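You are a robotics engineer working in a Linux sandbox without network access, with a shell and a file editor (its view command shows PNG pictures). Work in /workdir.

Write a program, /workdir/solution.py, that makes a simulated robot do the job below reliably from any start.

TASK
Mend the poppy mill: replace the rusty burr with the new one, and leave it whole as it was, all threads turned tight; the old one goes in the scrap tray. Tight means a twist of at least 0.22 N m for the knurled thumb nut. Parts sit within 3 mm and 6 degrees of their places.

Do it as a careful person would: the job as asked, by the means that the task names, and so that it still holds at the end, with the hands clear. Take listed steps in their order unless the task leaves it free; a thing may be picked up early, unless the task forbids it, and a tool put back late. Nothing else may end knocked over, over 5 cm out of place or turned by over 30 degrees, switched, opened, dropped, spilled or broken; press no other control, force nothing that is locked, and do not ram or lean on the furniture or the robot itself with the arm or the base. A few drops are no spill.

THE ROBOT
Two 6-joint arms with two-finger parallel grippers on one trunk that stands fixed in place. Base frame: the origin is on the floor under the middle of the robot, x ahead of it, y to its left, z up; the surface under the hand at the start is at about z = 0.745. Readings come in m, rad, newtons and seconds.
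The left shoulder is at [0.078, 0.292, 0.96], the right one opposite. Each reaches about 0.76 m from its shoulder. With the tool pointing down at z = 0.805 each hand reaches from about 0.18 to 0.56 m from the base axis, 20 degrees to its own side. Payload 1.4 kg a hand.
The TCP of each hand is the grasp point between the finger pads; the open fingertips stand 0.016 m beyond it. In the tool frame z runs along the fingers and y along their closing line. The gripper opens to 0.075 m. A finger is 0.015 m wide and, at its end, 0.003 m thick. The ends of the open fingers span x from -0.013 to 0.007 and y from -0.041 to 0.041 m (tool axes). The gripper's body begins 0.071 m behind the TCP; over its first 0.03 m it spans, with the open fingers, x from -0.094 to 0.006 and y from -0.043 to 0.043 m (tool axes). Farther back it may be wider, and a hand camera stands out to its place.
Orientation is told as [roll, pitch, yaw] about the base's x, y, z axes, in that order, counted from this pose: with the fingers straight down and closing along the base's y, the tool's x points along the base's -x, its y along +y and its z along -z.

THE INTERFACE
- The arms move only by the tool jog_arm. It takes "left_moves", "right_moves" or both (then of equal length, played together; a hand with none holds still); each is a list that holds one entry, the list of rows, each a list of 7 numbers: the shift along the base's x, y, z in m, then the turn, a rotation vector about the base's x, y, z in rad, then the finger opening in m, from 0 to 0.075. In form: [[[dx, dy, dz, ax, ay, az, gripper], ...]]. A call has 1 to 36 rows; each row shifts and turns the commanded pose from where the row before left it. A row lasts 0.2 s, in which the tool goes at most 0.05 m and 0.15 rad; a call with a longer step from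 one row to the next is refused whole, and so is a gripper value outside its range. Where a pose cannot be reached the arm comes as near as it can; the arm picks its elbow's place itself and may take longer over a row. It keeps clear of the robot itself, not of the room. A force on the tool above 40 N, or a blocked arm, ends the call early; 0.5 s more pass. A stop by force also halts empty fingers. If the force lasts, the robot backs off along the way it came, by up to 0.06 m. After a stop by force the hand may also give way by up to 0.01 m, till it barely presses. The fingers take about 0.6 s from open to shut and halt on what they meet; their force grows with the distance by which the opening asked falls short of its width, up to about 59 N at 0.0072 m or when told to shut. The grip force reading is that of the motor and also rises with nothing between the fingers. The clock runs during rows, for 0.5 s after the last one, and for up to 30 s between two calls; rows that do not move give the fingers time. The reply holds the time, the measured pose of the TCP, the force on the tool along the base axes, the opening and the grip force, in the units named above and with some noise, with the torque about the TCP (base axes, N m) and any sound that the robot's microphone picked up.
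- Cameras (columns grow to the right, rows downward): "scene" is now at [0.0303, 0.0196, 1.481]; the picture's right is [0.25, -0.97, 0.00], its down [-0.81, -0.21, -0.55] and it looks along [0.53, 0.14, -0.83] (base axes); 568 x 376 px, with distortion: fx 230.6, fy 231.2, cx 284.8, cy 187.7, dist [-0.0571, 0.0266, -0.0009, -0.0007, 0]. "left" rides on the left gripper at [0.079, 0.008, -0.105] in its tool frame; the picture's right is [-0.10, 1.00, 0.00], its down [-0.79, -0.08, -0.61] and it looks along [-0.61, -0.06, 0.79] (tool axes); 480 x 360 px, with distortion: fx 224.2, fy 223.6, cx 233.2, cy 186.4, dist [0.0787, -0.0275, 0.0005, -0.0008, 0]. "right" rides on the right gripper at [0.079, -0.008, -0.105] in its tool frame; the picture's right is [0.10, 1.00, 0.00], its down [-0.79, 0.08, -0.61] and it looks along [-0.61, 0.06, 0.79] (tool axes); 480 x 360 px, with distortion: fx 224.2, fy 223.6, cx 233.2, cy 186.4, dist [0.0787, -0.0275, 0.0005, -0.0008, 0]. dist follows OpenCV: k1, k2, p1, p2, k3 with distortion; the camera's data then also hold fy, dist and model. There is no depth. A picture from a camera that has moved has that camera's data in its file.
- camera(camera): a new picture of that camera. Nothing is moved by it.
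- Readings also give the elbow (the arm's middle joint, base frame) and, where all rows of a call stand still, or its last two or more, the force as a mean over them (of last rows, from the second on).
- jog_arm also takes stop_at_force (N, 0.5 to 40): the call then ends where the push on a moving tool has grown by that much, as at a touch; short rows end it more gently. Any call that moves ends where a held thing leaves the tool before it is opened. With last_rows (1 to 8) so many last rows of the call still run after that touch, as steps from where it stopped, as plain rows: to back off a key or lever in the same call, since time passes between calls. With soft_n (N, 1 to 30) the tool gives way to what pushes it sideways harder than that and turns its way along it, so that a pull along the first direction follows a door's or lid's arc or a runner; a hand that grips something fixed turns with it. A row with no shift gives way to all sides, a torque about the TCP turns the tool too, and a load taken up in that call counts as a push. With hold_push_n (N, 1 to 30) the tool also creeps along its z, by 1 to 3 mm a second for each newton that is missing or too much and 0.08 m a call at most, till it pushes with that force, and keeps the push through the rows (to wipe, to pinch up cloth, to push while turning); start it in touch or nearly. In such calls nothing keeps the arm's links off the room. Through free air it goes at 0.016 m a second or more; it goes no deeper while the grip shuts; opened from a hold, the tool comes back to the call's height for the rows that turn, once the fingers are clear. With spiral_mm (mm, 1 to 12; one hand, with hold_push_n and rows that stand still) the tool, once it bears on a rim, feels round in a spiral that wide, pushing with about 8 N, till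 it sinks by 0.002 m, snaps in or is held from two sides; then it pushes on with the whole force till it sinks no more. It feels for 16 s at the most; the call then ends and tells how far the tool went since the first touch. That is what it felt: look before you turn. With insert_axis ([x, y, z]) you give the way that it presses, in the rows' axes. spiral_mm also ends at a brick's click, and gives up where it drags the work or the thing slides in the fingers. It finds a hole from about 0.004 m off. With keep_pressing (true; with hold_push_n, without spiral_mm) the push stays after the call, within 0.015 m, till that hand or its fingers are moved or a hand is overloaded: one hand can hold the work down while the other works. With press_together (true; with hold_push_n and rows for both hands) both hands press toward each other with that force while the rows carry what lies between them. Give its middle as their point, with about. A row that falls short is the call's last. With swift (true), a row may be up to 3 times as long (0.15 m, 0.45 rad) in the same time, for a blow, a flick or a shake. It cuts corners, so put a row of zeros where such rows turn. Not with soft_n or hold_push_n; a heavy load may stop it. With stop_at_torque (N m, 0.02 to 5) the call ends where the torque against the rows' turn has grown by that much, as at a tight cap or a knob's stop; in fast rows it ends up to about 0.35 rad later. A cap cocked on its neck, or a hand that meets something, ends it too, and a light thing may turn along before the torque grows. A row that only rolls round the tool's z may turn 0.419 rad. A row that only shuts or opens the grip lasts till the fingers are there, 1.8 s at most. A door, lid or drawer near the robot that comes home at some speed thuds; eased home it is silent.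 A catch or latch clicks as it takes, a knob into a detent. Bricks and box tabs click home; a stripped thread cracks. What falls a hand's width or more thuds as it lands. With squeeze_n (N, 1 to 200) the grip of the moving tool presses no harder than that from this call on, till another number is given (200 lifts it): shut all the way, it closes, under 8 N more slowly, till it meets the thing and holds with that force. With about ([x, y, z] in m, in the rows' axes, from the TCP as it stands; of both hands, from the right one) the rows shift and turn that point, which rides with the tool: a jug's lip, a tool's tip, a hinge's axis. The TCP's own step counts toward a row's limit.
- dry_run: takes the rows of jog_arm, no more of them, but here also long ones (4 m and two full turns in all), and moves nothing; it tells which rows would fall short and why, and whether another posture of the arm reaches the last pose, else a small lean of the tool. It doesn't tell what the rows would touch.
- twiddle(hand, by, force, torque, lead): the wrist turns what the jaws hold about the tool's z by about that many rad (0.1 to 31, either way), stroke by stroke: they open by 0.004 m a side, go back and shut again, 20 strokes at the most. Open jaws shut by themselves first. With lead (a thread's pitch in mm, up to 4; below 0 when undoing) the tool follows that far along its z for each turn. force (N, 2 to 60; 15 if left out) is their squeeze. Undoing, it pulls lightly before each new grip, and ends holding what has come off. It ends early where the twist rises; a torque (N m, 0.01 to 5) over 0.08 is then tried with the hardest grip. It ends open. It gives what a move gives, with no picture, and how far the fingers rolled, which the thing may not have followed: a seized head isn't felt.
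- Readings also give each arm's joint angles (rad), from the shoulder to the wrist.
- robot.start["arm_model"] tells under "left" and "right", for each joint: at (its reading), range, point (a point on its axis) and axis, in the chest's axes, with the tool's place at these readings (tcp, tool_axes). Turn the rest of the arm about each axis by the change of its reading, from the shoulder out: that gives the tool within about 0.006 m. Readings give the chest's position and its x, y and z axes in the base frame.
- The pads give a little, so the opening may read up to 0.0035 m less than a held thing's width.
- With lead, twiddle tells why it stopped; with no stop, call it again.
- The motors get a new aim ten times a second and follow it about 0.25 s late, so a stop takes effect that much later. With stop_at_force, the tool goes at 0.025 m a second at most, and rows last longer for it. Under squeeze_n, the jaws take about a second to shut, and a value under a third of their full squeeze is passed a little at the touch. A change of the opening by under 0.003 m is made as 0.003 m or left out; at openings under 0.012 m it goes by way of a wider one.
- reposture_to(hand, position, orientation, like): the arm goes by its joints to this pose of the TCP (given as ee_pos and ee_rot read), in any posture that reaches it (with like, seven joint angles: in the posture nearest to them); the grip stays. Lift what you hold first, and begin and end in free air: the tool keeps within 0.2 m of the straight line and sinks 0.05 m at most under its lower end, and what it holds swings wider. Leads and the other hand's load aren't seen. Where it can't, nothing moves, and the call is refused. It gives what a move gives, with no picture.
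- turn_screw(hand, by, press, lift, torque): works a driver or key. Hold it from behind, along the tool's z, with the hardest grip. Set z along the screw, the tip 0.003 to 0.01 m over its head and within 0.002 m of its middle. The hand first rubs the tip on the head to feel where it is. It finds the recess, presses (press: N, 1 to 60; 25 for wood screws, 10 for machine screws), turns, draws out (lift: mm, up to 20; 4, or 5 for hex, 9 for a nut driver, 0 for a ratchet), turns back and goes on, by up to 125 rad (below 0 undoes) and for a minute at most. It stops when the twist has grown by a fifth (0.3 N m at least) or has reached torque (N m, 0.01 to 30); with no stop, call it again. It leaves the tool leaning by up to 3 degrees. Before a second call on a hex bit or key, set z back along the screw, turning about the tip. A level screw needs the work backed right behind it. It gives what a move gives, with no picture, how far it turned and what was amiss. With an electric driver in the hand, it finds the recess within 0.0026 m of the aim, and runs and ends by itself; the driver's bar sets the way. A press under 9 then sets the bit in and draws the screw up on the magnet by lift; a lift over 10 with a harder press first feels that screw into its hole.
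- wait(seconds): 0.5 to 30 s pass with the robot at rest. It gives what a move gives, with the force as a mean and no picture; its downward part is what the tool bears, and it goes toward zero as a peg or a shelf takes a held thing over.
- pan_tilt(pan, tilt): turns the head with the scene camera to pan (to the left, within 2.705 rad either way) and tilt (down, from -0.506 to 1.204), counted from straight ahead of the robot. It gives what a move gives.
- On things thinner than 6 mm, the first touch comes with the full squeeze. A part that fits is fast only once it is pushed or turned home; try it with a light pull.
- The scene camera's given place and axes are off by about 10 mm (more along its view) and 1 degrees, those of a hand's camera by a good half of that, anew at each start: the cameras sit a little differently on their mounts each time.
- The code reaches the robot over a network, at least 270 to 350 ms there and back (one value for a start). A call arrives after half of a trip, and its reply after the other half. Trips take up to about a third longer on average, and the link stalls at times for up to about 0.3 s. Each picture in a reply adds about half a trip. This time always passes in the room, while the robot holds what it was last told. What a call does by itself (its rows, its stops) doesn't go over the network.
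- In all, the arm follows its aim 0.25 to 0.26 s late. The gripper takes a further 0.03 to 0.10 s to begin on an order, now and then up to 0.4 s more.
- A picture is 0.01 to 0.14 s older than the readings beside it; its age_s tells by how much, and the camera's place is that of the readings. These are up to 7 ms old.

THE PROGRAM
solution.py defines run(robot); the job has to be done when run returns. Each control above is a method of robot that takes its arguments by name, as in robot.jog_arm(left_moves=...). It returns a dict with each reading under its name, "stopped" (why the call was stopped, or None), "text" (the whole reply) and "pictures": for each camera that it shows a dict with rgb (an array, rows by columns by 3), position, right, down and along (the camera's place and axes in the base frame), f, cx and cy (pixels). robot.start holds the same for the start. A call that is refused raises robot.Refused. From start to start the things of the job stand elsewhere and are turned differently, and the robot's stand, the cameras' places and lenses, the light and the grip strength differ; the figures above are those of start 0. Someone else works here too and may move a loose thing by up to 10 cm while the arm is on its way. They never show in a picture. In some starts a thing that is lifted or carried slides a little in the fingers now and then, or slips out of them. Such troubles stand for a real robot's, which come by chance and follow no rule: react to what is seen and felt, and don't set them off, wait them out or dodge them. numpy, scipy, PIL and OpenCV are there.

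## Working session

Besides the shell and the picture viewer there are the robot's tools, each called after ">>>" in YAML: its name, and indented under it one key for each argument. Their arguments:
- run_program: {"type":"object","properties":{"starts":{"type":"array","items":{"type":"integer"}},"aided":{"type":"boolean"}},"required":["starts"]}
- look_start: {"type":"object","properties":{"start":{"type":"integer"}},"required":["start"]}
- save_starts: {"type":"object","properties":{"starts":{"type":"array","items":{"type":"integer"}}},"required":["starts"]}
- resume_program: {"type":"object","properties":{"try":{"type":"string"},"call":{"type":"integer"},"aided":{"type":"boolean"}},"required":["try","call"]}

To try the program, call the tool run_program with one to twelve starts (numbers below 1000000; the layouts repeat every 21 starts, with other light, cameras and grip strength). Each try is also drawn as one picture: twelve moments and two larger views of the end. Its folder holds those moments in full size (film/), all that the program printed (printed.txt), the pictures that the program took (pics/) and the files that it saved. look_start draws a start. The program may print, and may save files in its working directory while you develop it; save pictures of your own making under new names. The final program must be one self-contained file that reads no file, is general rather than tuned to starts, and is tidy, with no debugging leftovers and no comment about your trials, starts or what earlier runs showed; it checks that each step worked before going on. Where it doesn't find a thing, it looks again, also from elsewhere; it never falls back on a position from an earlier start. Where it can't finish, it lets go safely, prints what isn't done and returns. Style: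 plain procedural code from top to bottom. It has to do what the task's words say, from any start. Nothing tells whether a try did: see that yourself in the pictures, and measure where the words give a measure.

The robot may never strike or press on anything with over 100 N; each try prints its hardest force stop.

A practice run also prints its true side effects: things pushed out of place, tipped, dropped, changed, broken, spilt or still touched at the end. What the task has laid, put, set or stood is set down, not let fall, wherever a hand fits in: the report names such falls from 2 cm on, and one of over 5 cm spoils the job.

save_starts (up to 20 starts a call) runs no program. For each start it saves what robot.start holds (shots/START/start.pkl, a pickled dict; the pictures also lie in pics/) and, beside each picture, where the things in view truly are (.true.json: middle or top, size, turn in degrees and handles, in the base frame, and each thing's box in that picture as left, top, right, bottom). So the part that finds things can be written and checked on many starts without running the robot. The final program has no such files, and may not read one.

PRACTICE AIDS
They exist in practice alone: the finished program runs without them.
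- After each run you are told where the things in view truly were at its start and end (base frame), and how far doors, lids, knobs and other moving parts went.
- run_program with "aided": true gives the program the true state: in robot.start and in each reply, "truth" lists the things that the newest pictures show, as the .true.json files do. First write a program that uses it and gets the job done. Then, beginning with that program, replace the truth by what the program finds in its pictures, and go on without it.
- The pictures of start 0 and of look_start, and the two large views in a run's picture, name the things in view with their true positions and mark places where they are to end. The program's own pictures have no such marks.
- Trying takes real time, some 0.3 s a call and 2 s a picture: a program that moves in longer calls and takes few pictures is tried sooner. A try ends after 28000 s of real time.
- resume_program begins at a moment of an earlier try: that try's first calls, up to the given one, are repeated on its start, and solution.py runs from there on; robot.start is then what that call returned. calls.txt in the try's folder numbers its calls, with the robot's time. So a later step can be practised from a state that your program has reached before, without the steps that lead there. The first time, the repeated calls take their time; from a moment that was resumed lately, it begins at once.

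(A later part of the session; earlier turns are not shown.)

View /tmp/pics.png

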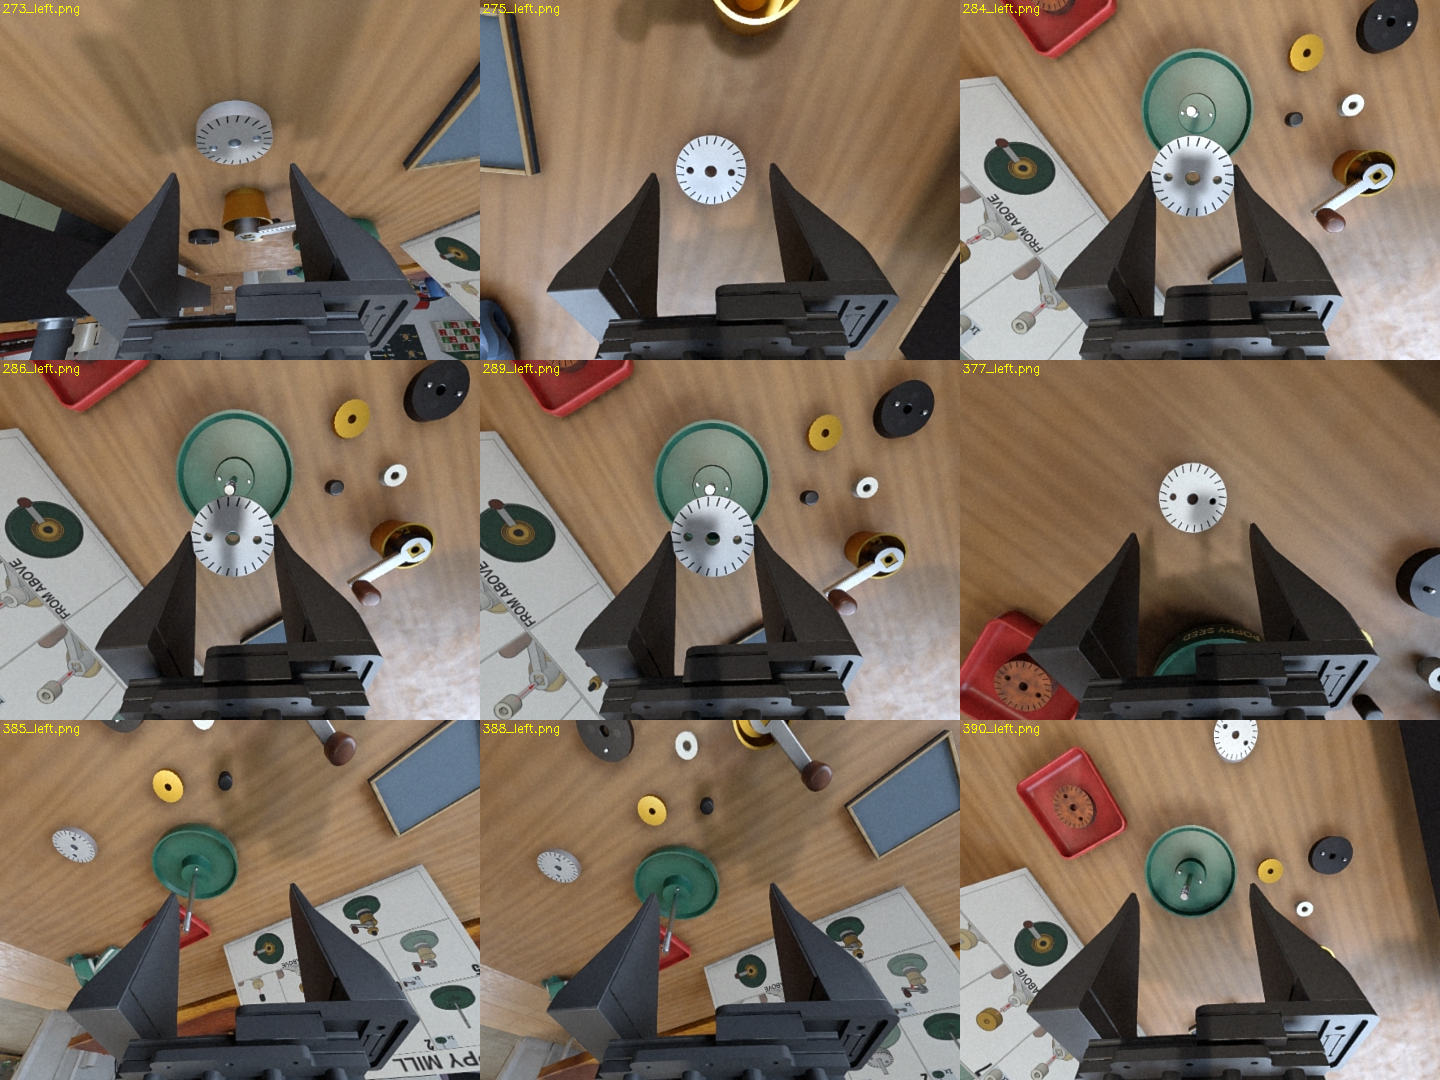

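```bash
cd /workdir; awk '$1>=236 && $1<=256' runs/051_start120/log.txt | grep -vE "creep|nudge" | cut -c1-200; cat > t_120.py <<'E'
import dev,json,cv2,numpy as np,sys
from scipy.optimize import least_squares
def picture(run,n,name='left'):
    j=json.load(open(f'runs/{run}/pics/{n:03d}_{name}.json')); j['rgb']=cv2.imread(f'runs/{run}/pics/{n:03d}_{name}.png')[:,:,::-1].copy()
    for k in('position','right','down','along'): j[k]=np.array(j[k])
    return j
def pose_from(sol,arm,pic,start):
    v0=sol.make_view(start['pictures'][arm.name]); q0=np.array(start[arm.name+'_joint angles'])[sol.JOINTS]; p,R,_=sol.forward(arm,q0); cp=R.T@(v0.p-p)
    v=sol.make_view(pic)
    def res(q):
        p,R,_=sol.forward(arm,q); return np.r_[(p+R@cp-v.p)*10,sol.turn_of(R@arm.stated_camera_R@v.R.T)]
    out=sol.bearing(arm,v.p); q=np.array([-arm.side*out,.6,1.6,1,1.57,arm.side*sol.wrap(sol.yaw_of(v.R@arm.stated_camera_R.T)-out)])
    sol.set_joints(arm,least_squares(res,q).x)
class Fake:
    def __init__(s,r): s.r=r
    def camera(s,camera): return {'pictures':{camera:s.pic}}
if __name__=='__main__':
    f=dev.folder('051_start120'); sol=dev.load(); old=dev.records(f); r=dev.Robot(None,old[213:],213); start=dev.unpack(old[0][2])
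    import os,shutil; shutil.rmtree('d',ignore_errors=True); os.makedirs('d')
    def main(sol,r):
        def thread(part,yaw):
            W=sol.world; arm=W.left; fake=W.robot=Fake(r)
            for n in (284,286,289):
                r.n=n; r.reply={}; fake.pic=picture('050_start120',n); pose_from(sol,arm,fake.pic,start); r.log('before',arm.hold_p*1000,(part.p-W.foot.p)*1000)
                sol.check_mill(arm)
            raise dev.End('ok')
        sol.thread_on=thread; sol.run(r)
    dev.play(sol,r,open('/tmp/replay.txt','w'),f+'/state_213.pkl',main,keep=False,draw='d')
E
OMP_NUM_THREADS=1 python t_120.py; tail -12 /tmp/replay.txt | cut -c1-220; ls d
```

```text
237 454 fingers 0.0 p=[-143.8 266.8 11.7] yaw=104 w=52.6
237 454 grasp True w=52.6
238 456 drive p=[-141.4 268.5 27.7] yaw=104 w=52.6 miss [3. 1.7 1.7] z=16.0 
238 456 > thread_on new burr 1.124
239 460 drive p=[18.5 33.6 184.1] yaw=64 w=52.6 miss [1.3 -2.3 11.4] z=172.4 
240 460 held True share=0.90 n=68 d=[-0.6 -1.4 -3.9][0. -0. 0.] hold [-5.2 0.1 14.8] lean -20.4
240 460 mill True share=0.95 n=168 d=[-2. 0.5 -3.1][0. -0.1 -0.2] sweep=0.95 | new burr [20.8 32.7 177.3] yaw=146.7 tilt=[-1. 0.7] ERR=[1.8 -1.3 3.3] true -34,2
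240 460 yaw 0.8800799809234999 mill [0. 0. 76.] yaw=-34.8 ERR=[0. 0. 0.] true -33,0
240 460 yaw 0.7679199775060017 new burr [20.8 32.7 177.3] yaw=144.3 tilt=[-1. 0.7] ERR=[1.8 -1.3 3.3] true -34,2
241 463 drive p=[3.3 0.1 171.9] yaw=65 w=52.6 miss [3.1 -0.2 -3.7] z=156.3 
242 463 held True share=0.87 n=69 d=[0. 0. -0.][-0. -0. 0.] hold [-5.2 0.1 14.8] lean -20.4
242 463 mill True share=1.00 n=61 d=[-1.1 -1. 0.5][-0.1 0.2 0.] sweep=0.93 | new burr [2.5 0.5 161.] yaw=144.4 tilt=[-0. 0.1] ERR=[0.5 -1.5 3.] true -34,1
248 472 drive push 2.5 p=[0.7 1. 157.1] yaw=65 w=52.6 miss [1.3 0.6 -5.6] z=141.5 F=-1.3
248 472 > slide_home new burr 0.042
248 472 > try_on_pins 0.042 1.382
249 474 drive p=[0.9 -0.4 73.8] yaw=65 w=52.6 miss [1.5 -1.3 4.2] z=58.1 
250 476 drive p=[1.6 -0.8 68.9] yaw=79 w=52.6 miss [1.5 -1.1 -2.7] z=53.3 
251 478 drive push 3 p=[2.7 -1.7 67.3] yaw=79 w=52.6 miss [1.5 -1.3 5.4] z=51.6 F=6.0
252 480 drive push 8 p=[3. -0.2 67.] yaw=79 w=52.6 miss [0.2 1.5 -0.2] z=51.4 F=5.1
252 480 > rock left 12
254 485 drive push 8 p=[3.9 1.7 66.9] yaw=80 w=52.6 miss [0.3 0.2 1.3] z=51.2 F=5.3
254 485 pins: 9.2 over seat
254 485 > try_on_pins 0.042 1.138
255 486 drive push -3 p=[1.4 -1.1 71.2] yaw=80 w=52.6 miss [2.3 -2.1 1.7] z=55.5 F=-4.8
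256 488 drive p=[1.3 -0.4 74.9] yaw=65 w=52.6 miss [1.1 -0.7 3.2] z=59.2 
EXC AttributeError("'Fake' object has no attribute 'Refused'")

Traceback (most recent call last):
  File "/tmp/sol_12190.py", line 1875, in run
    if not attempt(step, parts):
           ~~~~~~~^^^^^^^^^^^^^
  File "/workdir/dev.py", line 80, in counted
    r.log('=== step',count[0]); count[0]+=1; return attempt(step,parts)
                                                    ~~~~~~~^^^^^^^^^^^^
  File "/tmp/sol_12190.py", line 1855, in attempt
    except (Trouble, world.robot.Refused, np.linalg.LinAlgError) as trouble:
                     ^^^^^^^^^^^^^^^^^^^
AttributeError: 'Fake' object has no attribute 'Refused'
215_table.png
215_yaw_new.png
217_table.png
217_yaw_new.png
224_held.png
224_yaw_new.png
231_table.png
233_table.png
233_yaw_new.png
284_held.png
284_mill.png
286_held.png
286_mill.png
289_held.png
289_mill.png
```

```bash
cd /workdir; grep -E "^28[469] " /tmp/replay.txt | cut -c1-220; python mont.py /tmp/pics.png 3 1 d/28[469]_held.png d/28[469]_mill.png
```

```text
284 456 before [-5.2 -0. 10.5] [19.6 37.7 164.7]
284 456 held True share=0.87 n=68 d=[-1.1 -2.3 -1.][0. -0. -0.] hold [-3.2 0. 12.4] lean -20.4
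284 456 mill True share=0.93 n=167 d=[-2.8 -0.6 -3.1][0. 0.2 -0.1] sweep=0.96 | new burr [20.4 36.1 172.7] yaw=146.1 tilt=[-0.2 0.1]
286 456 before [-3.2 0. 12.4] [13.4 23.4 154.3]
286 456 held True share=0.88 n=68 d=[0. 0. 0.][-0. -0. -0.] hold [-3.2 0. 12.4] lean -20.4
286 456 mill True share=0.84 n=136 d=[-0.1 -4.4 0.9][-1. 0.9 0.1] sweep=0.96 | new burr [10.4 24.6 158.9] yaw=147.9 tilt=[-1.9 -3.5]
289 456 before [-3.2 0. 12.4] [9.5 25.6 150.5]
289 456 held True share=0.87 n=68 d=[0. 0. 0.][-0. -0. -0.] hold [-3.2 0. 12.4] lean -20.4
289 456 mill True share=0.94 n=126 d=[-1.8 -0.4 -0.6][-0.1 0.8 0.1] sweep=0.96 | new burr [9.4 25.2 157.] yaw=149.3 tilt=[0.8 -0.8]
```

View /tmp/pics.png

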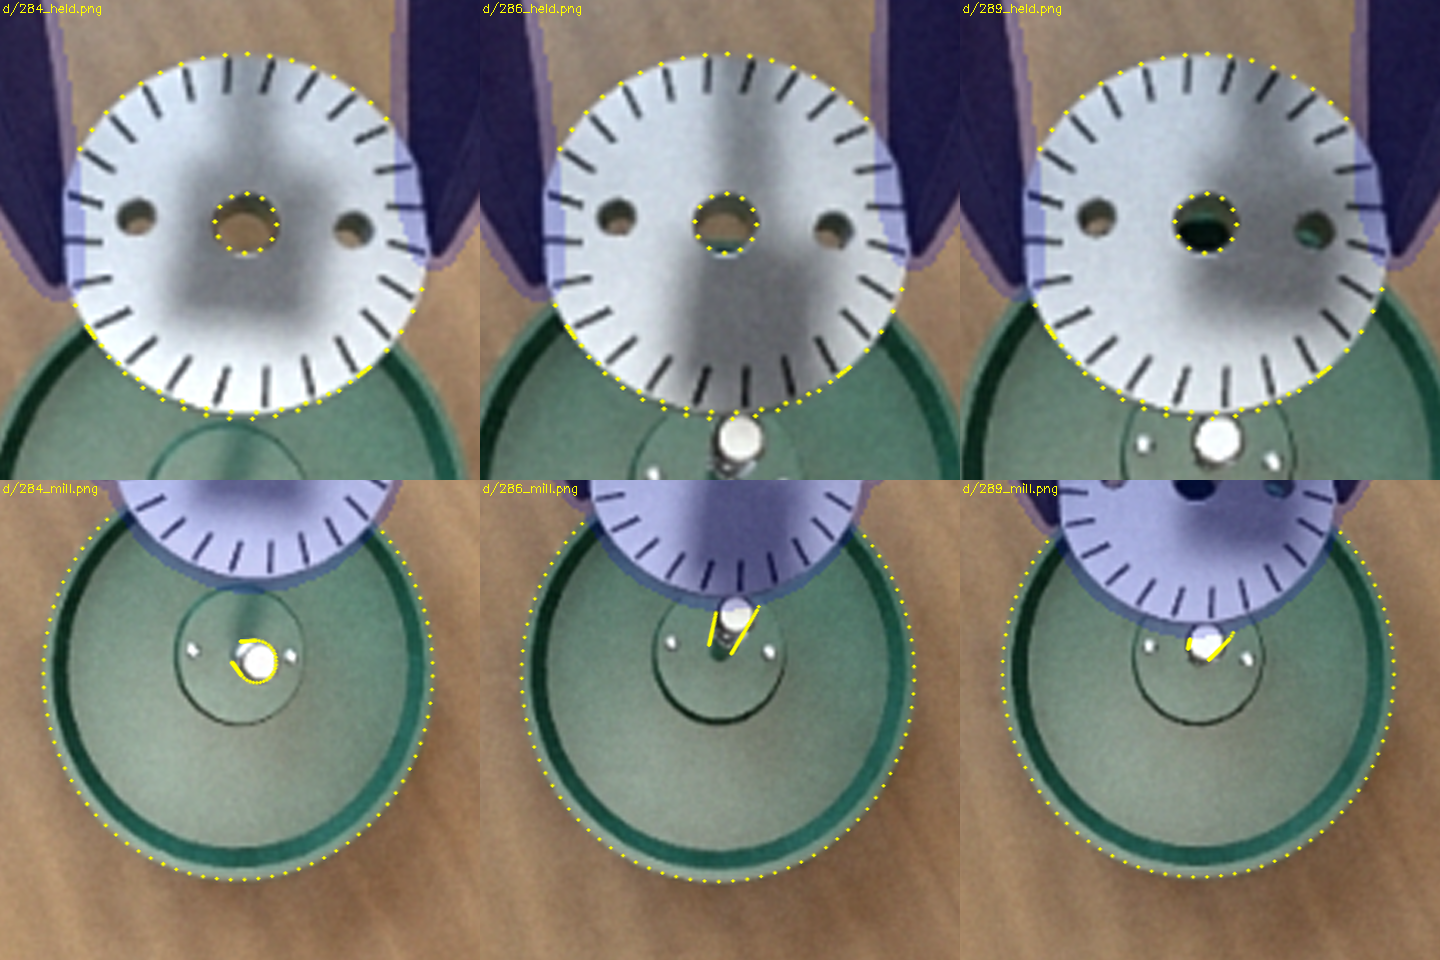

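```bash
cd /workdir; cat > t_cross.py <<'E'
import re,glob,numpy as np
from hooks import HALF
rows=[]
for f in sorted(glob.glob('runs/0[45][0-9]_*/log.txt')+glob.glob('runs/037_*/log.txt')):
    L=open(f).read().split('\n')
    for i,l in enumerate(L):
        m=re.search(r'> thread_on (.*) \S+$',l)
        if m:
            zs=[];dm=[]
            for k in L[i+1:i+14]:
                c=re.search(r'mill True.*\| '+m[1]+r' \[(.*?)\].*ERR=\[(.*?)\]',k)
                if c: zs.append((float(c[1].split()[2])-float(c[2].split()[2])-HALF[m[1]]-152,float(c[2].split()[2])))
                d=re.search(r'drive p=.* miss \[(.*?)\]',k)
                if d: dm.append(float(d[1].split()[2]))
            if len(zs)>1: rows.append((round(zs[1][0],1),round(zs[0][0],1),zs[0][1],zs[1][1],dm[:2],m[1],f[5:-8],l.split()[0]))
print(len(rows),np.percentile([r[0] for r in rows],[0,5,25,50,75,100]),np.percentile([r[1] for r in rows],[0,5,25,50,75,100]))
for r in sorted(rows)[:10]: print(r)
E
python t_cross.py
```

```text
155 [-4.   0.   3.   5.   7.8 25.5] [ 3.   6.   9.  13.  19.  28.5]
(-4.0, 17.0, 4.0, 4.1, [8.1, -7.0], 'nut', '037_start26', '466')
(-3.0, 13.0, 3.2, 2.8, [4.8, -7.3], 'nut', '041_start36', '389')
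(-2.0, 4.0, 1.5, 1.8, [-3.1, -7.4], 'collar', '037_start3', '506')
(-1.0, 8.0, 2.2, 2.8, [-0.5, -5.3], 'nut', '048_start7', '219')
(-1.0, 11.0, 3.0, 3.1, [2.5, -4.5], 'new burr', '041_start37', '264')
(-1.0, 16.0, 3.2, 3.6, [6.2, -3.7], 'new burr', '037_start26', '253')
(-1.0, 19.0, 0.6, 1.3, [11.3, -6.9], 'cap', '041_start36', '511')
(0.0, 10.0, 3.0, 3.6, [0.8, -2.8], 'nut', '041_start25', '364')
(0.0, 14.0, 2.1, 1.8, [5.9, -6.7], 'runner', '041_start36', '289')
(0.0, 14.0, 2.5, 2.0, [4.9, -5.7], 'new burr', '041_start36', '240')
```

```bash
cd /workdir && wc -l src/*.py && cat src/d_steps.py
```

```text
  516 src/a_base.py
  414 src/b_vision.py
  133 src/c_plan.py
  815 src/d_steps.py
 1878 total


# ---------------------------------------------------------------- finding things

def find_from_head(things):
    for pan, tilt in ((0.1, 0.95), (0.45, 0.9), (-0.3, 0.9), (0.1, 0.75)):
        read(world.robot.pan_tilt(pan=pan, tilt=tilt))
        view = look_from_head()
        for thing in things:
            thing.p = np.array([0.45, 0.05, BOARD_FLOOR * (thing is world.new)])
            score, thing.p, thing.R = sweep(view, thing, (0.21, 0.48))
            if score > 0.55:
                things = [other for other in things if other is not thing]
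        if not things:
            return
    raise Trouble("the " + " and the ".join(thing.name for thing in things) + " cannot be found")


def calibrate(arm, thing, height, angles):
    """Look at a thing from several sides (yaw, lean) to learn the arm's errors. Gives the views."""
    views, mounted = [], False
    for number, (yaw, lean) in enumerate(angles * 2):
        gaze(arm, thing.p + 0.25 * height * UP, yaw * DEG * arm.side, lean * DEG, height + (0 if views else 0.035))
        mounted = mounted or calibrate_camera(arm)
        if mounted:
            view = look(arm)
            views += [view] * sight(arm, view, thing, 0.12 * (number > len(views)))
        if len(views) == len(angles):
            return views
    raise Trouble(f"the {arm.name} camera does not make out the {thing.name}")


def find_crank(views):
    sightings = [(measure_yaw(view, world.hopper, np.pi), yaw_of(world.hopper.R)) for view in views]
    score, yaw = max(sightings)
    if not score:
        raise Trouble("the crank cannot be made out")
    world.hopper.R = turn(yaw * UP)


def check_mill(arm):
    """A picture that shows the mill where it stood, taken from where the hand is."""
    for _ in range(2):
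        view = look(arm)
        if arm.part:
            sight_held(arm, view)
        if sight(arm, view, world.foot):
            world.foot.doubt = 0.0
            return view
    world.foot.doubt = 0.01
    raise Trouble("the mill is not seen where it stood")


def find_on_table(arm, thing):
    """Look for a thing from where the hand is, then from above and from other sides."""
    for yaw, lean, reach in ((None, None, 0.02), (0, 5, 0.12), (60, 0, 0.12), (-60, 0, 0.2)):
        if yaw is not None:
            gaze(arm, thing.p, yaw * DEG, lean * DEG, 0.21)
        view = look(arm)
        if sight(arm, view, thing, reach):
            return view
    if thing.seat and not in_tray(thing):
        thing.place = "lost"
    raise Trouble(f"the {thing.name} cannot be found")


def find_neighbours(arm, part):
    """Look again for the parts that were left near this one, as they may have been moved."""
    for other in world.things:
        if other.seat and other is not part and other.place == "table" and norm(other.p - part.p) < 0.17:
            find_on_table(arm, other)


# ---------------------------------------------------------------- taking and leaving parts

def grasp(arm, part):
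    """Shut the fingers on a part, which settles between them. Tells whether they hold it, and
    not so deep that they could have caught the part under it as well."""
    set_fingers(arm, 0.0)
    deep = part.place == "mill" and arm.p[2] < part.p[2] + part.grip - 0.0028
    if deep or not -0.0045 < arm.width - part.width < 0.0008:
        set_fingers(arm, opening_for(part))
        return False
    closing, axis = arm.R[:, 1], part.R[:, 2]
    R = turn(np.cross(closing, axis) * (closing @ axis)) @ part.R
    middle = arm.R.T @ (part.p + part.grip * axis - arm.p) * [1, 0, 1]
    arm.hold_R = arm.R.T @ R
    arm.hold_p = middle - part.grip * arm.hold_R[:, 2]
    arm.part, arm.hold_share, arm.checked_at, part.place, part.holder = part, 0.0, None, "hand", arm
    set_joints(arm, arm.q)
    return True


def release(arm, place, p):
    """Ease off first, or the hand would shoot on when the fingers open."""
    set_fingers(arm, 0.0)
    part, arm.part, arm.load, arm.checked_at = arm.part, None, 0.0, None
    part.place, part.p, part.R, part.doubt = place, p, turn(yaw_of(part.R) * UP), 3 * MM
    world.stack += [part] * (place == "mill")
    set_fingers(arm, opening_for(part))


def held_pose(arm, place, yaw):
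    """The hand's pose, at a given yaw, that has the held part upright at a place."""
    R = turn((yaw + yaw_of(arm.part.R) - yaw_of(arm.R)) * UP) @ arm.hold_R.T
    return place - R @ arm.hold_p, R


def held_lean(arm):
    axis = arm.hold_R[:, 2]
    return np.arctan2(-axis[0], -axis[2])


def lay(arm, place, yaw):
    """Lower the held part until it bears on what is under it, and let go."""
    part, (p, R) = arm.part, held_pose(arm, place, yaw)
    if norm(part.p - place) > 0.02 or norm(turn_of(R @ arm.R.T)) > 0.2:
        travel(arm, p + 0.012 * UP, R)
    go(arm, p - MM * UP, R, step=0.008, push=2.5)
    press(arm, 7)
    release(arm, "table", np.r_[part.p[:2], place[2]])
    go(arm, arm.p + (part.bands[-1, 3] - part.grip + 0.03) * UP, arm.R)


def set_down(arm, place, yaw):
    """Lay the held part down and see that it lies there."""
    part = arm.part
    lay(arm, place, yaw)
    find_on_table(arm, part)


def laying(arm, spot, lean):
    """Choices for the hand that sets down a part held at a lean."""
    return sideways(arm, spot, [lean])[:3] if lean < -12 * DEG else ahead(arm, spot, [lean])


def parking(arm, part, near):
    """Spots and yaws at which the held part can be set down."""
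    for spot in free_spots(part, near):
        for yaw, _ in attitudes(arm, part, spot, laying(arm, spot, held_lean(arm))):
            if not part.extras or norm(spot + 0.07 * heading(yaw + yaw_of(part.R) - yaw_of(arm.R)) - world.foot.p) > 0.2:
                yield spot, yaw


def any_attitude(arm, part):
    """Attitudes in which a part can be taken as it lies, only to lay it somewhere else."""
    choices = [choice for leans in ((26, 32), (12, 0, -15), (40, -22, -30)) for choice in ahead(arm, part.p, np.array(leans) * DEG)]
    return attitudes(arm, part, part.p, astride(yaw_of(part.R)) if part.extras else choices)


def pick_up(arm, part, choose):
    """Take a part from the table in an attitude that choose() gives for it as it lies. On the spares
    board the fingers stay above its rim, and higher still with each try. Tells whether there was an attitude."""
    rise = 0.0015
    for _ in range(6):
        choice = next(choose(), None)
        if choice is None:
            return False
        aimed_at, aimed_yaw, R = part.p, yaw_of(part.R), attitude(*choice)
        hover = grip_of(part) + (part.bands[-1, 3] - part.grip + 0.03) * UP
        travel(arm, hover, R)
        view = find_on_table(arm, part)
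        if part.marks is not None:
            R_known = part.R
            measure_yaw(view, part, np.pi if part.extras else np.pi / 2)
            if part.extras and abs(wrap(yaw_of(part.R) - aimed_yaw)) < 7 * DEG:
                part.R = R_known
        if norm(part.p - aimed_at) > 0.015 or abs(wrap(yaw_of(part.R) - aimed_yaw)) > 6 * DEG:
            continue
        if norm(arm.p - hover) > 0.03:
            travel(arm, hover, R)
        arm.opening = opening_for(part)
        boarded = part is world.new and part.p[2] > 0
        overshoot = 2 * MM if boarded or abs(choice[1]) > 35 * DEG else 5 * MM
        if not reach_down(arm, grip_of(part) + rise * boarded * UP, R, overshoot):
            travel(arm, hover, R)
            find_neighbours(arm, part)
        elif grasp(arm, part):
            go(arm, arm.p + 0.015 * UP, arm.R, step=0.01, free=False)
            return True
        rise = min(rise + 0.0015, 0.004)
    raise Trouble(f"the {part.name} cannot be picked up")


# ---------------------------------------------------------------- taking the mill apart

def above_seat(part):
    return world.foot.p + min(part.p[2] + part.grip + 0.03, AXLE_TOP + 0.012 + part.grip) * UP


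def grip_on_mill(part):
    """Grip the topmost part of the mill. Gives the yaw at which the hand can lift it."""
    arm = world.left
    yaw, lean = mill_attitude(part)
    for _ in range(4):
        travel(arm, above_seat(part), attitude(yaw, lean))
        view = check_mill(arm)
        if part.marks is not None and not part.extras:
            measure_yaw(view, part, np.pi / 2)
        arm.opening = opening_for(part)
        go_exactly(arm, part.p + part.grip * UP, attitude(yaw, lean), 2 * MM, step=0.015)
        if grasp(arm, part):
            world.stack.pop()
            return yaw
    if part.holder:
        world.stack.pop().place = "lost"
    raise Trouble(f"the {part.name} cannot be gripped")


def loosen(part):
    """Raise the gripped part a little, pulling harder by steps. Tells whether it came."""
    arm, height = world.left, part.p[2]
    pose = held_pose(arm, world.foot.p + (height + 0.008) * UP, yaw_of(arm.R))
    for pull in (12, 18) if part is world.cap else (4, 8, 12):
        go(arm, *pose, step=0.004, push=-pull)
        if part.p[2] < height + 0.005 and pull > 4:
            rock(arm, -pull)
        if part.p[2] > height + 0.005:
            return True
    return False


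def pull_off(part):
    """Lift the topmost part off the axle. Tells whether it came; if not, it is let go again."""
    arm, place, untouched = world.left, part.p, part.holder is None
    yaw = grip_on_mill(part)
    if untouched:
        note_yaws(part)
    if not loosen(part):
        release(arm, "mill", place)
        return False
    lift_clear(part, yaw)
    check_mill(arm)
    return True


def lift_clear(part, yaw):
    arm = world.left
    for pull in (0, 3, 7, 18 if part is world.cap else 9):
        go(arm, *held_pose(arm, world.foot.p + (AXLE_TOP + 0.009) * UP, yaw), step=0.015, push=-pull, free=False)
        if part.p[2] > AXLE_TOP + 0.002:
            return
    raise Trouble(f"the {part.name} does not come off")


def note_yaws(part):
    """A part on the mill tells how its pins or holes have turned its neighbour. The runner's pins
    show that more exactly than the hopper's loose crank."""
    if part is world.hopper:
        world.hopper_yaw, world.runner.R = yaw_of(part.R), turn(yaw_of(part.R) * UP)
    if part is world.runner:
        play = wrap(yaw_of(part.R) - world.hopper_yaw, np.pi)
        world.hopper.R = turn(play * (abs(play) < 10 * DEG) * UP) @ world.hopper.R
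        world.hopper_yaw = yaw_of(part.R)
    if part is world.old:
        world.foot.R = turn(yaw_of(part.R) * UP)


def park(part, near):
    arm = world.left
    set_down(arm, *first(parking(arm, part, near), f"park the {part.name}"))


def nut_strokes():
    """The yaws between which the hand can swing round the nut, and the lean that this takes."""
    arm, p = world.left, world.foot.p + 0.142 * UP
    out = bearing(arm, p)
    options = ((out - span * DEG, out + span * DEG, lean * DEG)
               for room in (0.22, 0.12, 0.03) for span in (105, 90, 75, 60, 45) for lean in (0, 8, 14, 20, 26, 32)
               if all(joints_for(arm, p + rise * UP, attitude(out + share * span * DEG, lean * DEG))[1] > room
                      for share, rise in ((1, 0), (-1, 0), (0, 0.03), (0.5, 0), (-0.5, 0))))
    return first(options, "turn the nut")


def swing(arm, p, yaw, lean, swing_step, **options):
    """Turn the hand about an upright axis through a point."""
    out = bearing(arm, p)
    path = [arm.q]
    for share in np.linspace(0, 1, 13)[1:]:
        between = (1 - share) * (out + wrap(yaw_of(arm.R) - out)) + share * yaw
        path.append(joints_for(arm, p, attitude(between, lean), path[-1])[0])
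    drive(arm, pace(arm, path, 0.06, swing_step), swift=True, **options)


def grip_nut(yaw, lean):
    """Swing the open hand to a yaw and shut it on the nut. The hand aims off by as much as it
    missed the nut before."""
    arm, nut = world.left, world.nut
    p = nut.p + NUT_GRIP * UP
    set_fingers(arm, 0.062)
    if abs(wrap(yaw - yaw_of(arm.R))) > 0.1:
        swing(arm, p + world.nut_aim, yaw, lean, 0.42, free=False)
        world.nut_aim = np.clip(world.nut_aim + 0.8 * (p - arm.p), -0.008, 0.008)
    if norm(p - arm.p) > 0.003:
        go_exactly(arm, p, attitude(yaw, lean), 0.002)
    set_fingers(arm, 0.0)
    if abs(arm.width - nut.width) > 0.004:
        raise Trouble("the nut is not between the fingers")


def reach_nut(lean):
    arm = world.left
    R = attitude(bearing(arm, world.nut.p), lean)
    travel(arm, world.foot.p + 0.17 * UP, R)
    check_mill(arm)
    arm.opening = 0.062
    go(arm, world.nut.p + NUT_GRIP * UP, R, step=0.015)
    world.nut_aim = np.zeros(3)


def unscrew():
    """Turn the nut a little past the end of its thread. On the last stroke the hand pulls lightly,
    as a freed nut that sinks back onto the thread locks there."""
    arm, nut = world.left, world.nut
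    low, high, lean = nut_strokes()
    reach_nut(lean)
    turns = (loose_seat(nut) - nut.p[2]) / PITCH + 0.25
    strokes = int(np.ceil(2 * np.pi * turns / (high - low)))
    for pull in [0.0] * (strokes - 1) + [0.004]:
        grip_nut(low, lean)
        nut.p = np.r_[nut.p[:2], min(nut.p[2] + PITCH * turns / strokes, loose_seat(nut))]
        swing(arm, nut.p + (NUT_GRIP + pull) * UP, low + 2 * np.pi * turns / strokes, lean, 0.3, free=False)
    set_fingers(arm, opening_for(nut))


def take_off(part):
    """Take the topmost part off the mill and leave it on the table."""
    if part.place == "mill":
        if part is world.nut and part.p[2] < loose_seat(part) - 1e-6:
            unscrew()
        if not pull_off(part):
            if part is world.nut:
                part.p = part.p - 0.25 * PITCH * UP
            raise Trouble(f"the {part.name} does not come loose")
    if part.place == "hand" and part is world.old:
        set_down(world.left, *first(handover_spots(), "hand over the rusty burr"))
    if part.place == "hand":
        park(part, world.foot.p - 0.12 * heading(bearing(world.left, world.foot.p)))


# ---------------------------------------------------------------- the rusty burr

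def tray_attitude(leans, spare):
    """An attitude in which the right hand reaches over the scrap tray with a length to spare."""
    arm = world.right
    p = world.tray.p + 0.06 * UP + spare * heading(bearing(arm, world.tray.p))
    return first((choice for choice in ahead(arm, p, leans) if joints_for(arm, p, attitude(*choice))[1] > 0.03),
                 "reach the scrap tray")


def tray_lean():
    return tray_attitude(np.array([24, 30, 36, 42]) * DEG, 0.025)[1]


def handover_spots():
    """Spots, with the left hand's yaw, where that hand can leave the rusty burr and the right one can take it."""
    left, right = world.left, world.right
    left_lean, right_lean = held_lean(left) if left.part else -20 * DEG, tray_lean()
    for spot in free_spots(world.old, world.handover):
        if any(attitudes(right, world.old, spot, ahead(right, spot, [right_lean]))):
            for yaw, _ in attitudes(left, world.old, spot, laying(left, spot, left_lean)):
< truncated lines 368-464 >
... * heading(yaw)] + [(radius + 0.025) * heading(yaw + side * np.pi / 2) for side in (1, -1)]
    poses = [held_pose(arm, foot.p + offset + (AXLE_TOP + 0.009) * UP, yaw) for offset in offsets + [np.zeros(3)]]
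    travel(arm, *first((pose for pose in poses if joints_for(arm, *pose)[1] > 0.01), "reach the axle"))
    view = check_mill(arm)
    if part is world.new:
        measure_yaw(masked(view, [part, altered(mill_shape(), bands=mill_shape().bands[-1:])]), foot, 15 * DEG)
    if part in (world.new, world.runner):
        measure_held_yaw(view)
    above = (AXLE_TOP + 0.006) * UP
    go(arm, *held_pose(arm, foot.p + above + 0.002 * UP, yaw), step=0.02)
    for offset in np.r_[np.zeros((2, 3)), circle(6) * 1.7 * MM, circle(10) * 3.2 * MM]:
        for _ in range(2):
            check_mill(arm)
            miss = foot.p + offset + above - part.p
            if norm(miss) > 0.005 or norm(part.R[:2, 2]) > 2 * DEG:
                go(arm, *held_pose(arm, foot.p + offset + above, yaw), step=0.01)
            nudge(arm, arm.p + foot.p + offset + above - part.p, 0.5 * MM, 2.5 * MM)
            if norm(miss[:2]) < 0.004:
                break
        for _ in range(4):
            height = part.p[2]
            dip(arm, max(height - AXLE_TOP, 0) + 0.007, push=2.5)
            if part.p[2] > height - MM or part.p[2] < AXLE_TOP - 0.005:
                break
        if part.p[2] < AXLE_TOP - 0.005:
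            return
        dip(arm, part.p[2] - above[2], push=-1)
    raise Trouble(f"the {part.name} does not go onto the axle")


def lower(height, yaw):
    """Slide the held part down the axle, to about a height, till it bears on something."""
    arm = world.left
    if arm.part.p[2] > height + 0.016:
        go(arm, *held_pose(arm, world.foot.p + (height + 0.008) * UP, yaw), step=0.015, free=False)
    go(arm, *held_pose(arm, world.foot.p + height * UP, yaw), step=0.004, push=3)
    press(arm, 8)


def try_on_pins(seat, yaw):
    """Hold the part above its pins, turn it to a yaw and work it down. Gives the height at which it stays."""
    arm, above = world.left, world.foot.p + (seat + PIN + 0.008) * UP
    rising = arm.part.p[2] < above[2]
    go(arm, *held_pose(arm, above, yaw_of(arm.R)), step=0.005 if rising else 0.015, push=-3 * rising, free=False)
    go(arm, *held_pose(arm, above, yaw), free=False)
    lower(seat + 0.002, yaw)
    rock(arm, 12)
    press(arm, 8)
    return arm.part.p[2]


def drop_onto_pins(seat, yaw):
    """The held part is first set on top of its pins, turned out of line, so that the drop onto them
    can be told from that height."""
    arm, above = world.left, world.foot.p + (seat + PIN + 0.008) * UP
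    rooms = {extra: joints_for(arm, *held_pose(arm, above, yaw + extra * DEG))[1] for extra in (0, 3, -3, 6, -6, 9, -9, 14, -14)}
    on_pins = try_on_pins(seat, yaw + max((14, -14), key=rooms.get) * DEG)
    for extra in (extra * DEG for extra, room in rooms.items() if room > -0.03):
        height = try_on_pins(seat, yaw + extra)
        if height < on_pins - 0.6 * PIN:
            return
        on_pins = max(on_pins, height)
    raise Trouble(f"the {arm.part.name} does not drop onto its pins")


def is_home(part, leeway):
    """Whether a part on the axle has come down to its seat. The cap must also have snapped on."""
    return part.p[2] < loose_seat(part) + leeway and (part is not world.cap or world.cap_fast)


def slide_home(part, seat):
    arm, key = world.left, keyed_yaw(part)
    yaw = yaw_of(arm.R) + (wrap(key[0] - yaw_of(part.R), key[1]) if key else 0)
    if part in (world.new, world.hopper):
        return drop_onto_pins(seat, yaw)
    lower(seat, yaw)
    for push in (16, 24, 30):
        if is_home(part, 0.006):
            return
        rock(arm, push)
    raise Trouble(f"the {part.name} does not go home")


def put_on(part):
    """Put a part on the mill. One that has slipped down the axle is gripped there and set home.
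    A nut that sinks past the start of its thread is upside down."""
    arm, seat = world.left, loose_seat(part)
    if part.place == "mill":
        grip_on_mill(part)
    else:
        yaw, lean = mill_attitude(part)
        fetch(part, yaw, lean)
        thread_on(part, yaw)
    slide_home(part, seat)
    if part is world.nut and part.p[2] < seat - 0.005:
        lift_clear(part, yaw_of(arm.R))
        park(part, part.p)
        tumble(part)
        stand_up(part)
        raise Trouble("the nut was upside down")
    release(arm, "mill", world.foot.p + seat * UP)
    go(arm, above_seat(part), arm.R, step=0.02)
    view = check_mill(arm)
    if part is world.runner:
        part.R = turn(world.crank_yaw * UP)
        measure_yaw(view, part, 20 * DEG)


def twist(arm):
    """The clockwise torque on what the hand holds, from how far the wrist falls short of its aim."""
    return STIFFNESS[5] * (arm.side * (arm.q + arm.bias - arm.command)[5] - arm.friction[5])


def screw_down():
    arm, nut = world.left, world.nut
    low, high, lean = nut_strokes()
    reach_nut(lean)
    turns, felt = FREE_TURNS - (nut.p[2] - nut.seat) / PITCH, 0.0
    while turns < FREE_TURNS + 3:
        grip_nut(high, lean)
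        yaw = high
        while yaw > low + 0.01:
            safe = 2 * np.pi * (FREE_TURNS - 0.9 - turns)
            step = min(yaw - low, 0.25 if felt > 0.16 else max(safe, 0.8))
            yaw, turns = yaw - step, turns + step / (2 * np.pi)
            nut.p = np.r_[nut.p[:2], max(nut.p[2] - PITCH * step / (2 * np.pi), nut.seat)]
            swing(arm, nut.p + NUT_GRIP * UP, yaw, lean, 0.3, free=False)
            if turns > FREE_TURNS - 1:
                send(arm, [arm.command])
            felt = max(twist(arm), felt * (turns > FREE_TURNS - 0.5))
            if felt > TWIST:
                set_fingers(arm, opening_for(nut))
                if turns < FREE_TURNS - 2:
                    raise Trouble("the nut binds too high up")
                nut.p = world.foot.p + nut.seat * UP
                return
    raise Trouble("the nut does not get tight")


def finish():
    gaze(world.left, world.foot.p + 0.08 * UP, 0, 15 * DEG, 0.2)
    check_mill(world.left)
    rest(world.left)


# ---------------------------------------------------------------- when a step goes wrong

def on_axle(part):
    return norm((part.p - world.foot.p)[:2]) < 0.007 and part.p[2] < AXLE_TOP


def empty_hand(arm):
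    """Set down what the hand holds, on the mill if it is nearly home there, and take the hand away."""
    part = arm.part
    if part and on_axle(part) and is_home(part, 0.015):
        press(arm, 5)
        release(arm, "mill", world.foot.p + loose_seat(part) * UP)
    elif part:
        if on_axle(part):
            lift_clear(part, yaw_of(arm.R))
        set_down(arm, *first(parking(arm, part, arm.p), f"set down the {part.name}"))
    set_fingers(arm, max(arm.width, 0.062))
    rest(arm)
    settle(arm)


def let_go(arm):
    """Lower what the hand holds until it bears on anything, open the fingers and take the hand away."""
    for _ in range(10):
        height = arm.p[2]
        if arm.part:
            dip(arm, 0.02, push=4)
        if arm.p[2] > height - 0.005:
            break
    arm.part = None
    set_fingers(arm, WIDE_OPEN)
    rest(arm)


def find_mill():
    """Look at the mill afresh, as it may have been moved or turned. Gives a slanted view and one from above."""
    views = []
    for yaw, lean in ((0, 10), (105, -20)):
        gaze(world.left, world.foot.p + 0.05 * UP, yaw * DEG, lean * DEG, 0.22)
        views.append(find_on_table(world.left, world.foot))
    return views


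def find_on_axle(view, part):
    """See if a lost part has slid down the axle, onto its seat or onto the tips of the pins there."""
    doubt = np.diag(np.repeat([1.5 * MM, 0.002], 3) ** 2)
    share, height = max((fit(view, altered(part, p=world.foot.p + height * UP, R=np.eye(3), extras=[]), doubt)[0], height)
                        for height in loose_seat(part) + np.array([0, PIN]))
    if share > 0.65:
        part.place, part.p, part.R = "mill", world.foot.p + height * UP, turn(yaw_of(part.R) * UP)
        world.stack.append(part)


def find_fallen(part):
    """Look for a lost part on the table, first under where it was last."""
    arm, under = part.holder or world.left, part.p * [1, 1, 0]
    spots = sorted(np.mgrid[0.28:0.56:0.26, -0.24:0.54:0.25, 0:1].reshape(3, -1).T, key=lambda spot: norm(spot - under))
    for spot, yaw, reach in [(under, 0, 0.06), (under, 70, 0.12), (under, -70, 0.12)] + [(spot, 0, 0.16) for spot in spots]:
        part.p, part.R, part.doubt = spot, turn(yaw_of(part.R) * UP), 0.02
        if spot[1] * arm.side < -0.15:
            rest(arm)
            arm = world.left if arm is world.right else world.right
        gaze(arm, spot, yaw * DEG, 5 * DEG, 0.21)
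        view = look(arm)
        if (len(part.tilts) and sight_tipped(view, part, reach)) or sight(arm, view, part, reach):
            part.place = "table"
            return rest(arm)
    part.p = under
    raise Trouble(f"the {part.name} cannot be found")


def stand_hopper_up():
    arm, hopper = world.left, world.hopper
    if not pick_up(arm, hopper, lambda: any_attitude(arm, hopper)):
        raise Trouble("the tipped hopper is out of reach")
    sight_held(arm, look(arm))
    park(hopper, hopper.p)


def tumble(part):
    """Take a small part that lies the wrong way by its sides, and lay it down with the hand leant over
    the other way. That stands it up if it lay on its side, and lays it on its side if it was upside down."""
    arm = world.left

    def suitable():
        if is_upright(part):
            return attitudes(arm, part, part.p, sideways(arm, part.p, [LEAN_BACK, LEAN_FORTH]))
        ways = [(0, LEAN_BACK), (np.pi, LEAN_FORTH), (np.pi, LEAN_BACK), (0, LEAN_FORTH)]
        return (choice for share in (1, 0.5, 0.1) for side, lean in ways
                for choice in attitudes(arm, part, part.p, [(yaw_of(part.R) + side, share * lean)]))

    if not pick_up(arm, part, suitable) and not pick_up(arm, part, lambda: any_attitude(arm, part)):
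        raise Trouble(f"the fallen {part.name} is out of reach")
    lean = LEAN_BACK if arm.R[2, 0] < 0 else LEAN_FORTH
    arm.hold_R = attitude(np.pi * (lean < 0), lean).T
    arm.hold_p = -part.grip * arm.hold_R[:, 2]
    set_joints(arm, arm.q)
    spots = ((spot, yaw) for spot in free_spots(part, part.p) for yaw, _ in sideways(arm, spot, [0])
             if all(any(attitudes(arm, part, spot, [(yaw, limit)])) for limit in (LEAN_BACK, LEAN_FORTH)))
    lay(arm, *first(spots, f"turn the {part.name} over"))


def stand_up(part):
    """Look straight down on a small part, and turn it till it is seen to stand upright."""
    arm = world.left
    for _ in range(8):
        gaze(arm, part.p * [1, 1, 0], 100 * DEG, -22 * DEG, 0.06)
        view = look(arm)
        if not sight_tipped(view, part, 0.03):
            part.p, part.R = part.p * [1, 1, 0], turn(yaw_of(part.R) * UP)
            if not sight(arm, view, part, 0.03):
                find_fallen(part)
                continue
            if part is not world.cap or not shows_bore(view, part):
                return
        tumble(part)
    raise Trouble(f"the {part.name} cannot be stood up")


def recover(parts):
    """Get back to a known state, with the hands empty, every part found, and those of the step upright."""
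    for arm in sorted((world.left, world.right), key=lambda arm: arm.part is None):
        empty_hand(arm)
    if world.crank_yaw is not None:
        views = find_mill()
        for part in world.things:
            if part.place == "lost" and norm((part.p - world.foot.p)[:2]) < 0.03:
                find_on_axle(views[0], part)
        if world.hopper.place == "mill":
            find_crank(views)
        for part in world.things:
            if part.place == "lost":
                find_fallen(part)
        if not is_upright(world.hopper):
            stand_hopper_up()
        for part in parts:
            if part in (world.collar, world.nut, world.cap) and part.place == "table":
                stand_up(part)


# ---------------------------------------------------------------- the job

def set_up(robot):
    world.robot = robot
    world.left, world.right = make_arm(robot.start, "left", 1), make_arm(robot.start, "right", -1)
    make_things()
    read(robot.start)
    for arm in (world.left, world.right):
        arm.command = arm.q
        p, R, _ = forward(arm, arm.q)
        view = make_view(robot.start["pictures"][arm.name])
        arm.camera_p, arm.camera_R = R.T @ (view.p - p) - GRIP_POINT, R.T @ view.R
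        arm.stated_camera_R = arm.camera_R


def survey():
    rest(world.right)
    rest(world.left)
    world.crank_yaw = None
    find_from_head([world.foot, world.new, world.tray])
    world.foot.R, world.new.doubt, world.tray.doubt = np.eye(3), 0.015, 0.015
    move_mill(world.foot.p)
    world.board = world.new.p
    find_crank(calibrate(world.left, world.foot, 0.195, [(0, 10), (-55, 12), (-105, -12), (50, 12), (105, -20)]))
    world.crank_yaw = yaw_of(world.hopper.R)
    world.handover = np.array([0.3, -0.08, 0.0])
    world.handover = first(handover_spots(), "hand over the rusty burr")[0]


def plan():
    """The steps of the job, each with what it acts on and the words for it."""
    parts = [world.runner, world.hopper, world.collar, world.nut, world.cap]
    steps = [(survey, [], "finding the things")]
    steps += [(take_off, [part], f"taking off the {part.name}") for part in parts[::-1] + [world.old]]
    steps += [(scrap_rusty_burr, [], "putting the rusty burr in the scrap tray")]
    steps += [(put_on, [part], f"putting on the {part.name}") for part in [world.new] + parts]
    steps.insert(-1, (screw_down, [], "turning the nut tight"))
    return steps + [(finish, [], "checking the mill")]


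def attempt(step, parts):
    """Do a step, up to six times. Tells whether it worked."""
    world.body_margin = 0.0
    for number in range(6):
        try:
            if number:
                recover(parts)
            step(*parts)
            return True
        except (Trouble, world.robot.Refused, np.linalg.LinAlgError) as trouble:
            print(f"Trouble: {trouble}.")
    return False


def give_up(undone):
    print("Not done: " + ", ".join(undone) + ".")
    for arm in sorted((world.left, world.right), key=lambda arm: arm.part is None):
        for way_out in (empty_hand, let_go, let_go):
            try:
                way_out(arm)
                break
            except (Trouble, world.robot.Refused, np.linalg.LinAlgError) as trouble:
                print(f"The {arm.name} hand is not clear yet: {trouble}.")


def run(robot):
    set_up(robot)
    steps = plan()
    for number, (step, parts, _) in enumerate(steps):
        if not attempt(step, parts):
            give_up([words for _, _, words in steps[number:]])
            return
    print("The mill is mended and the rusty burr is in the scrap tray.")
```

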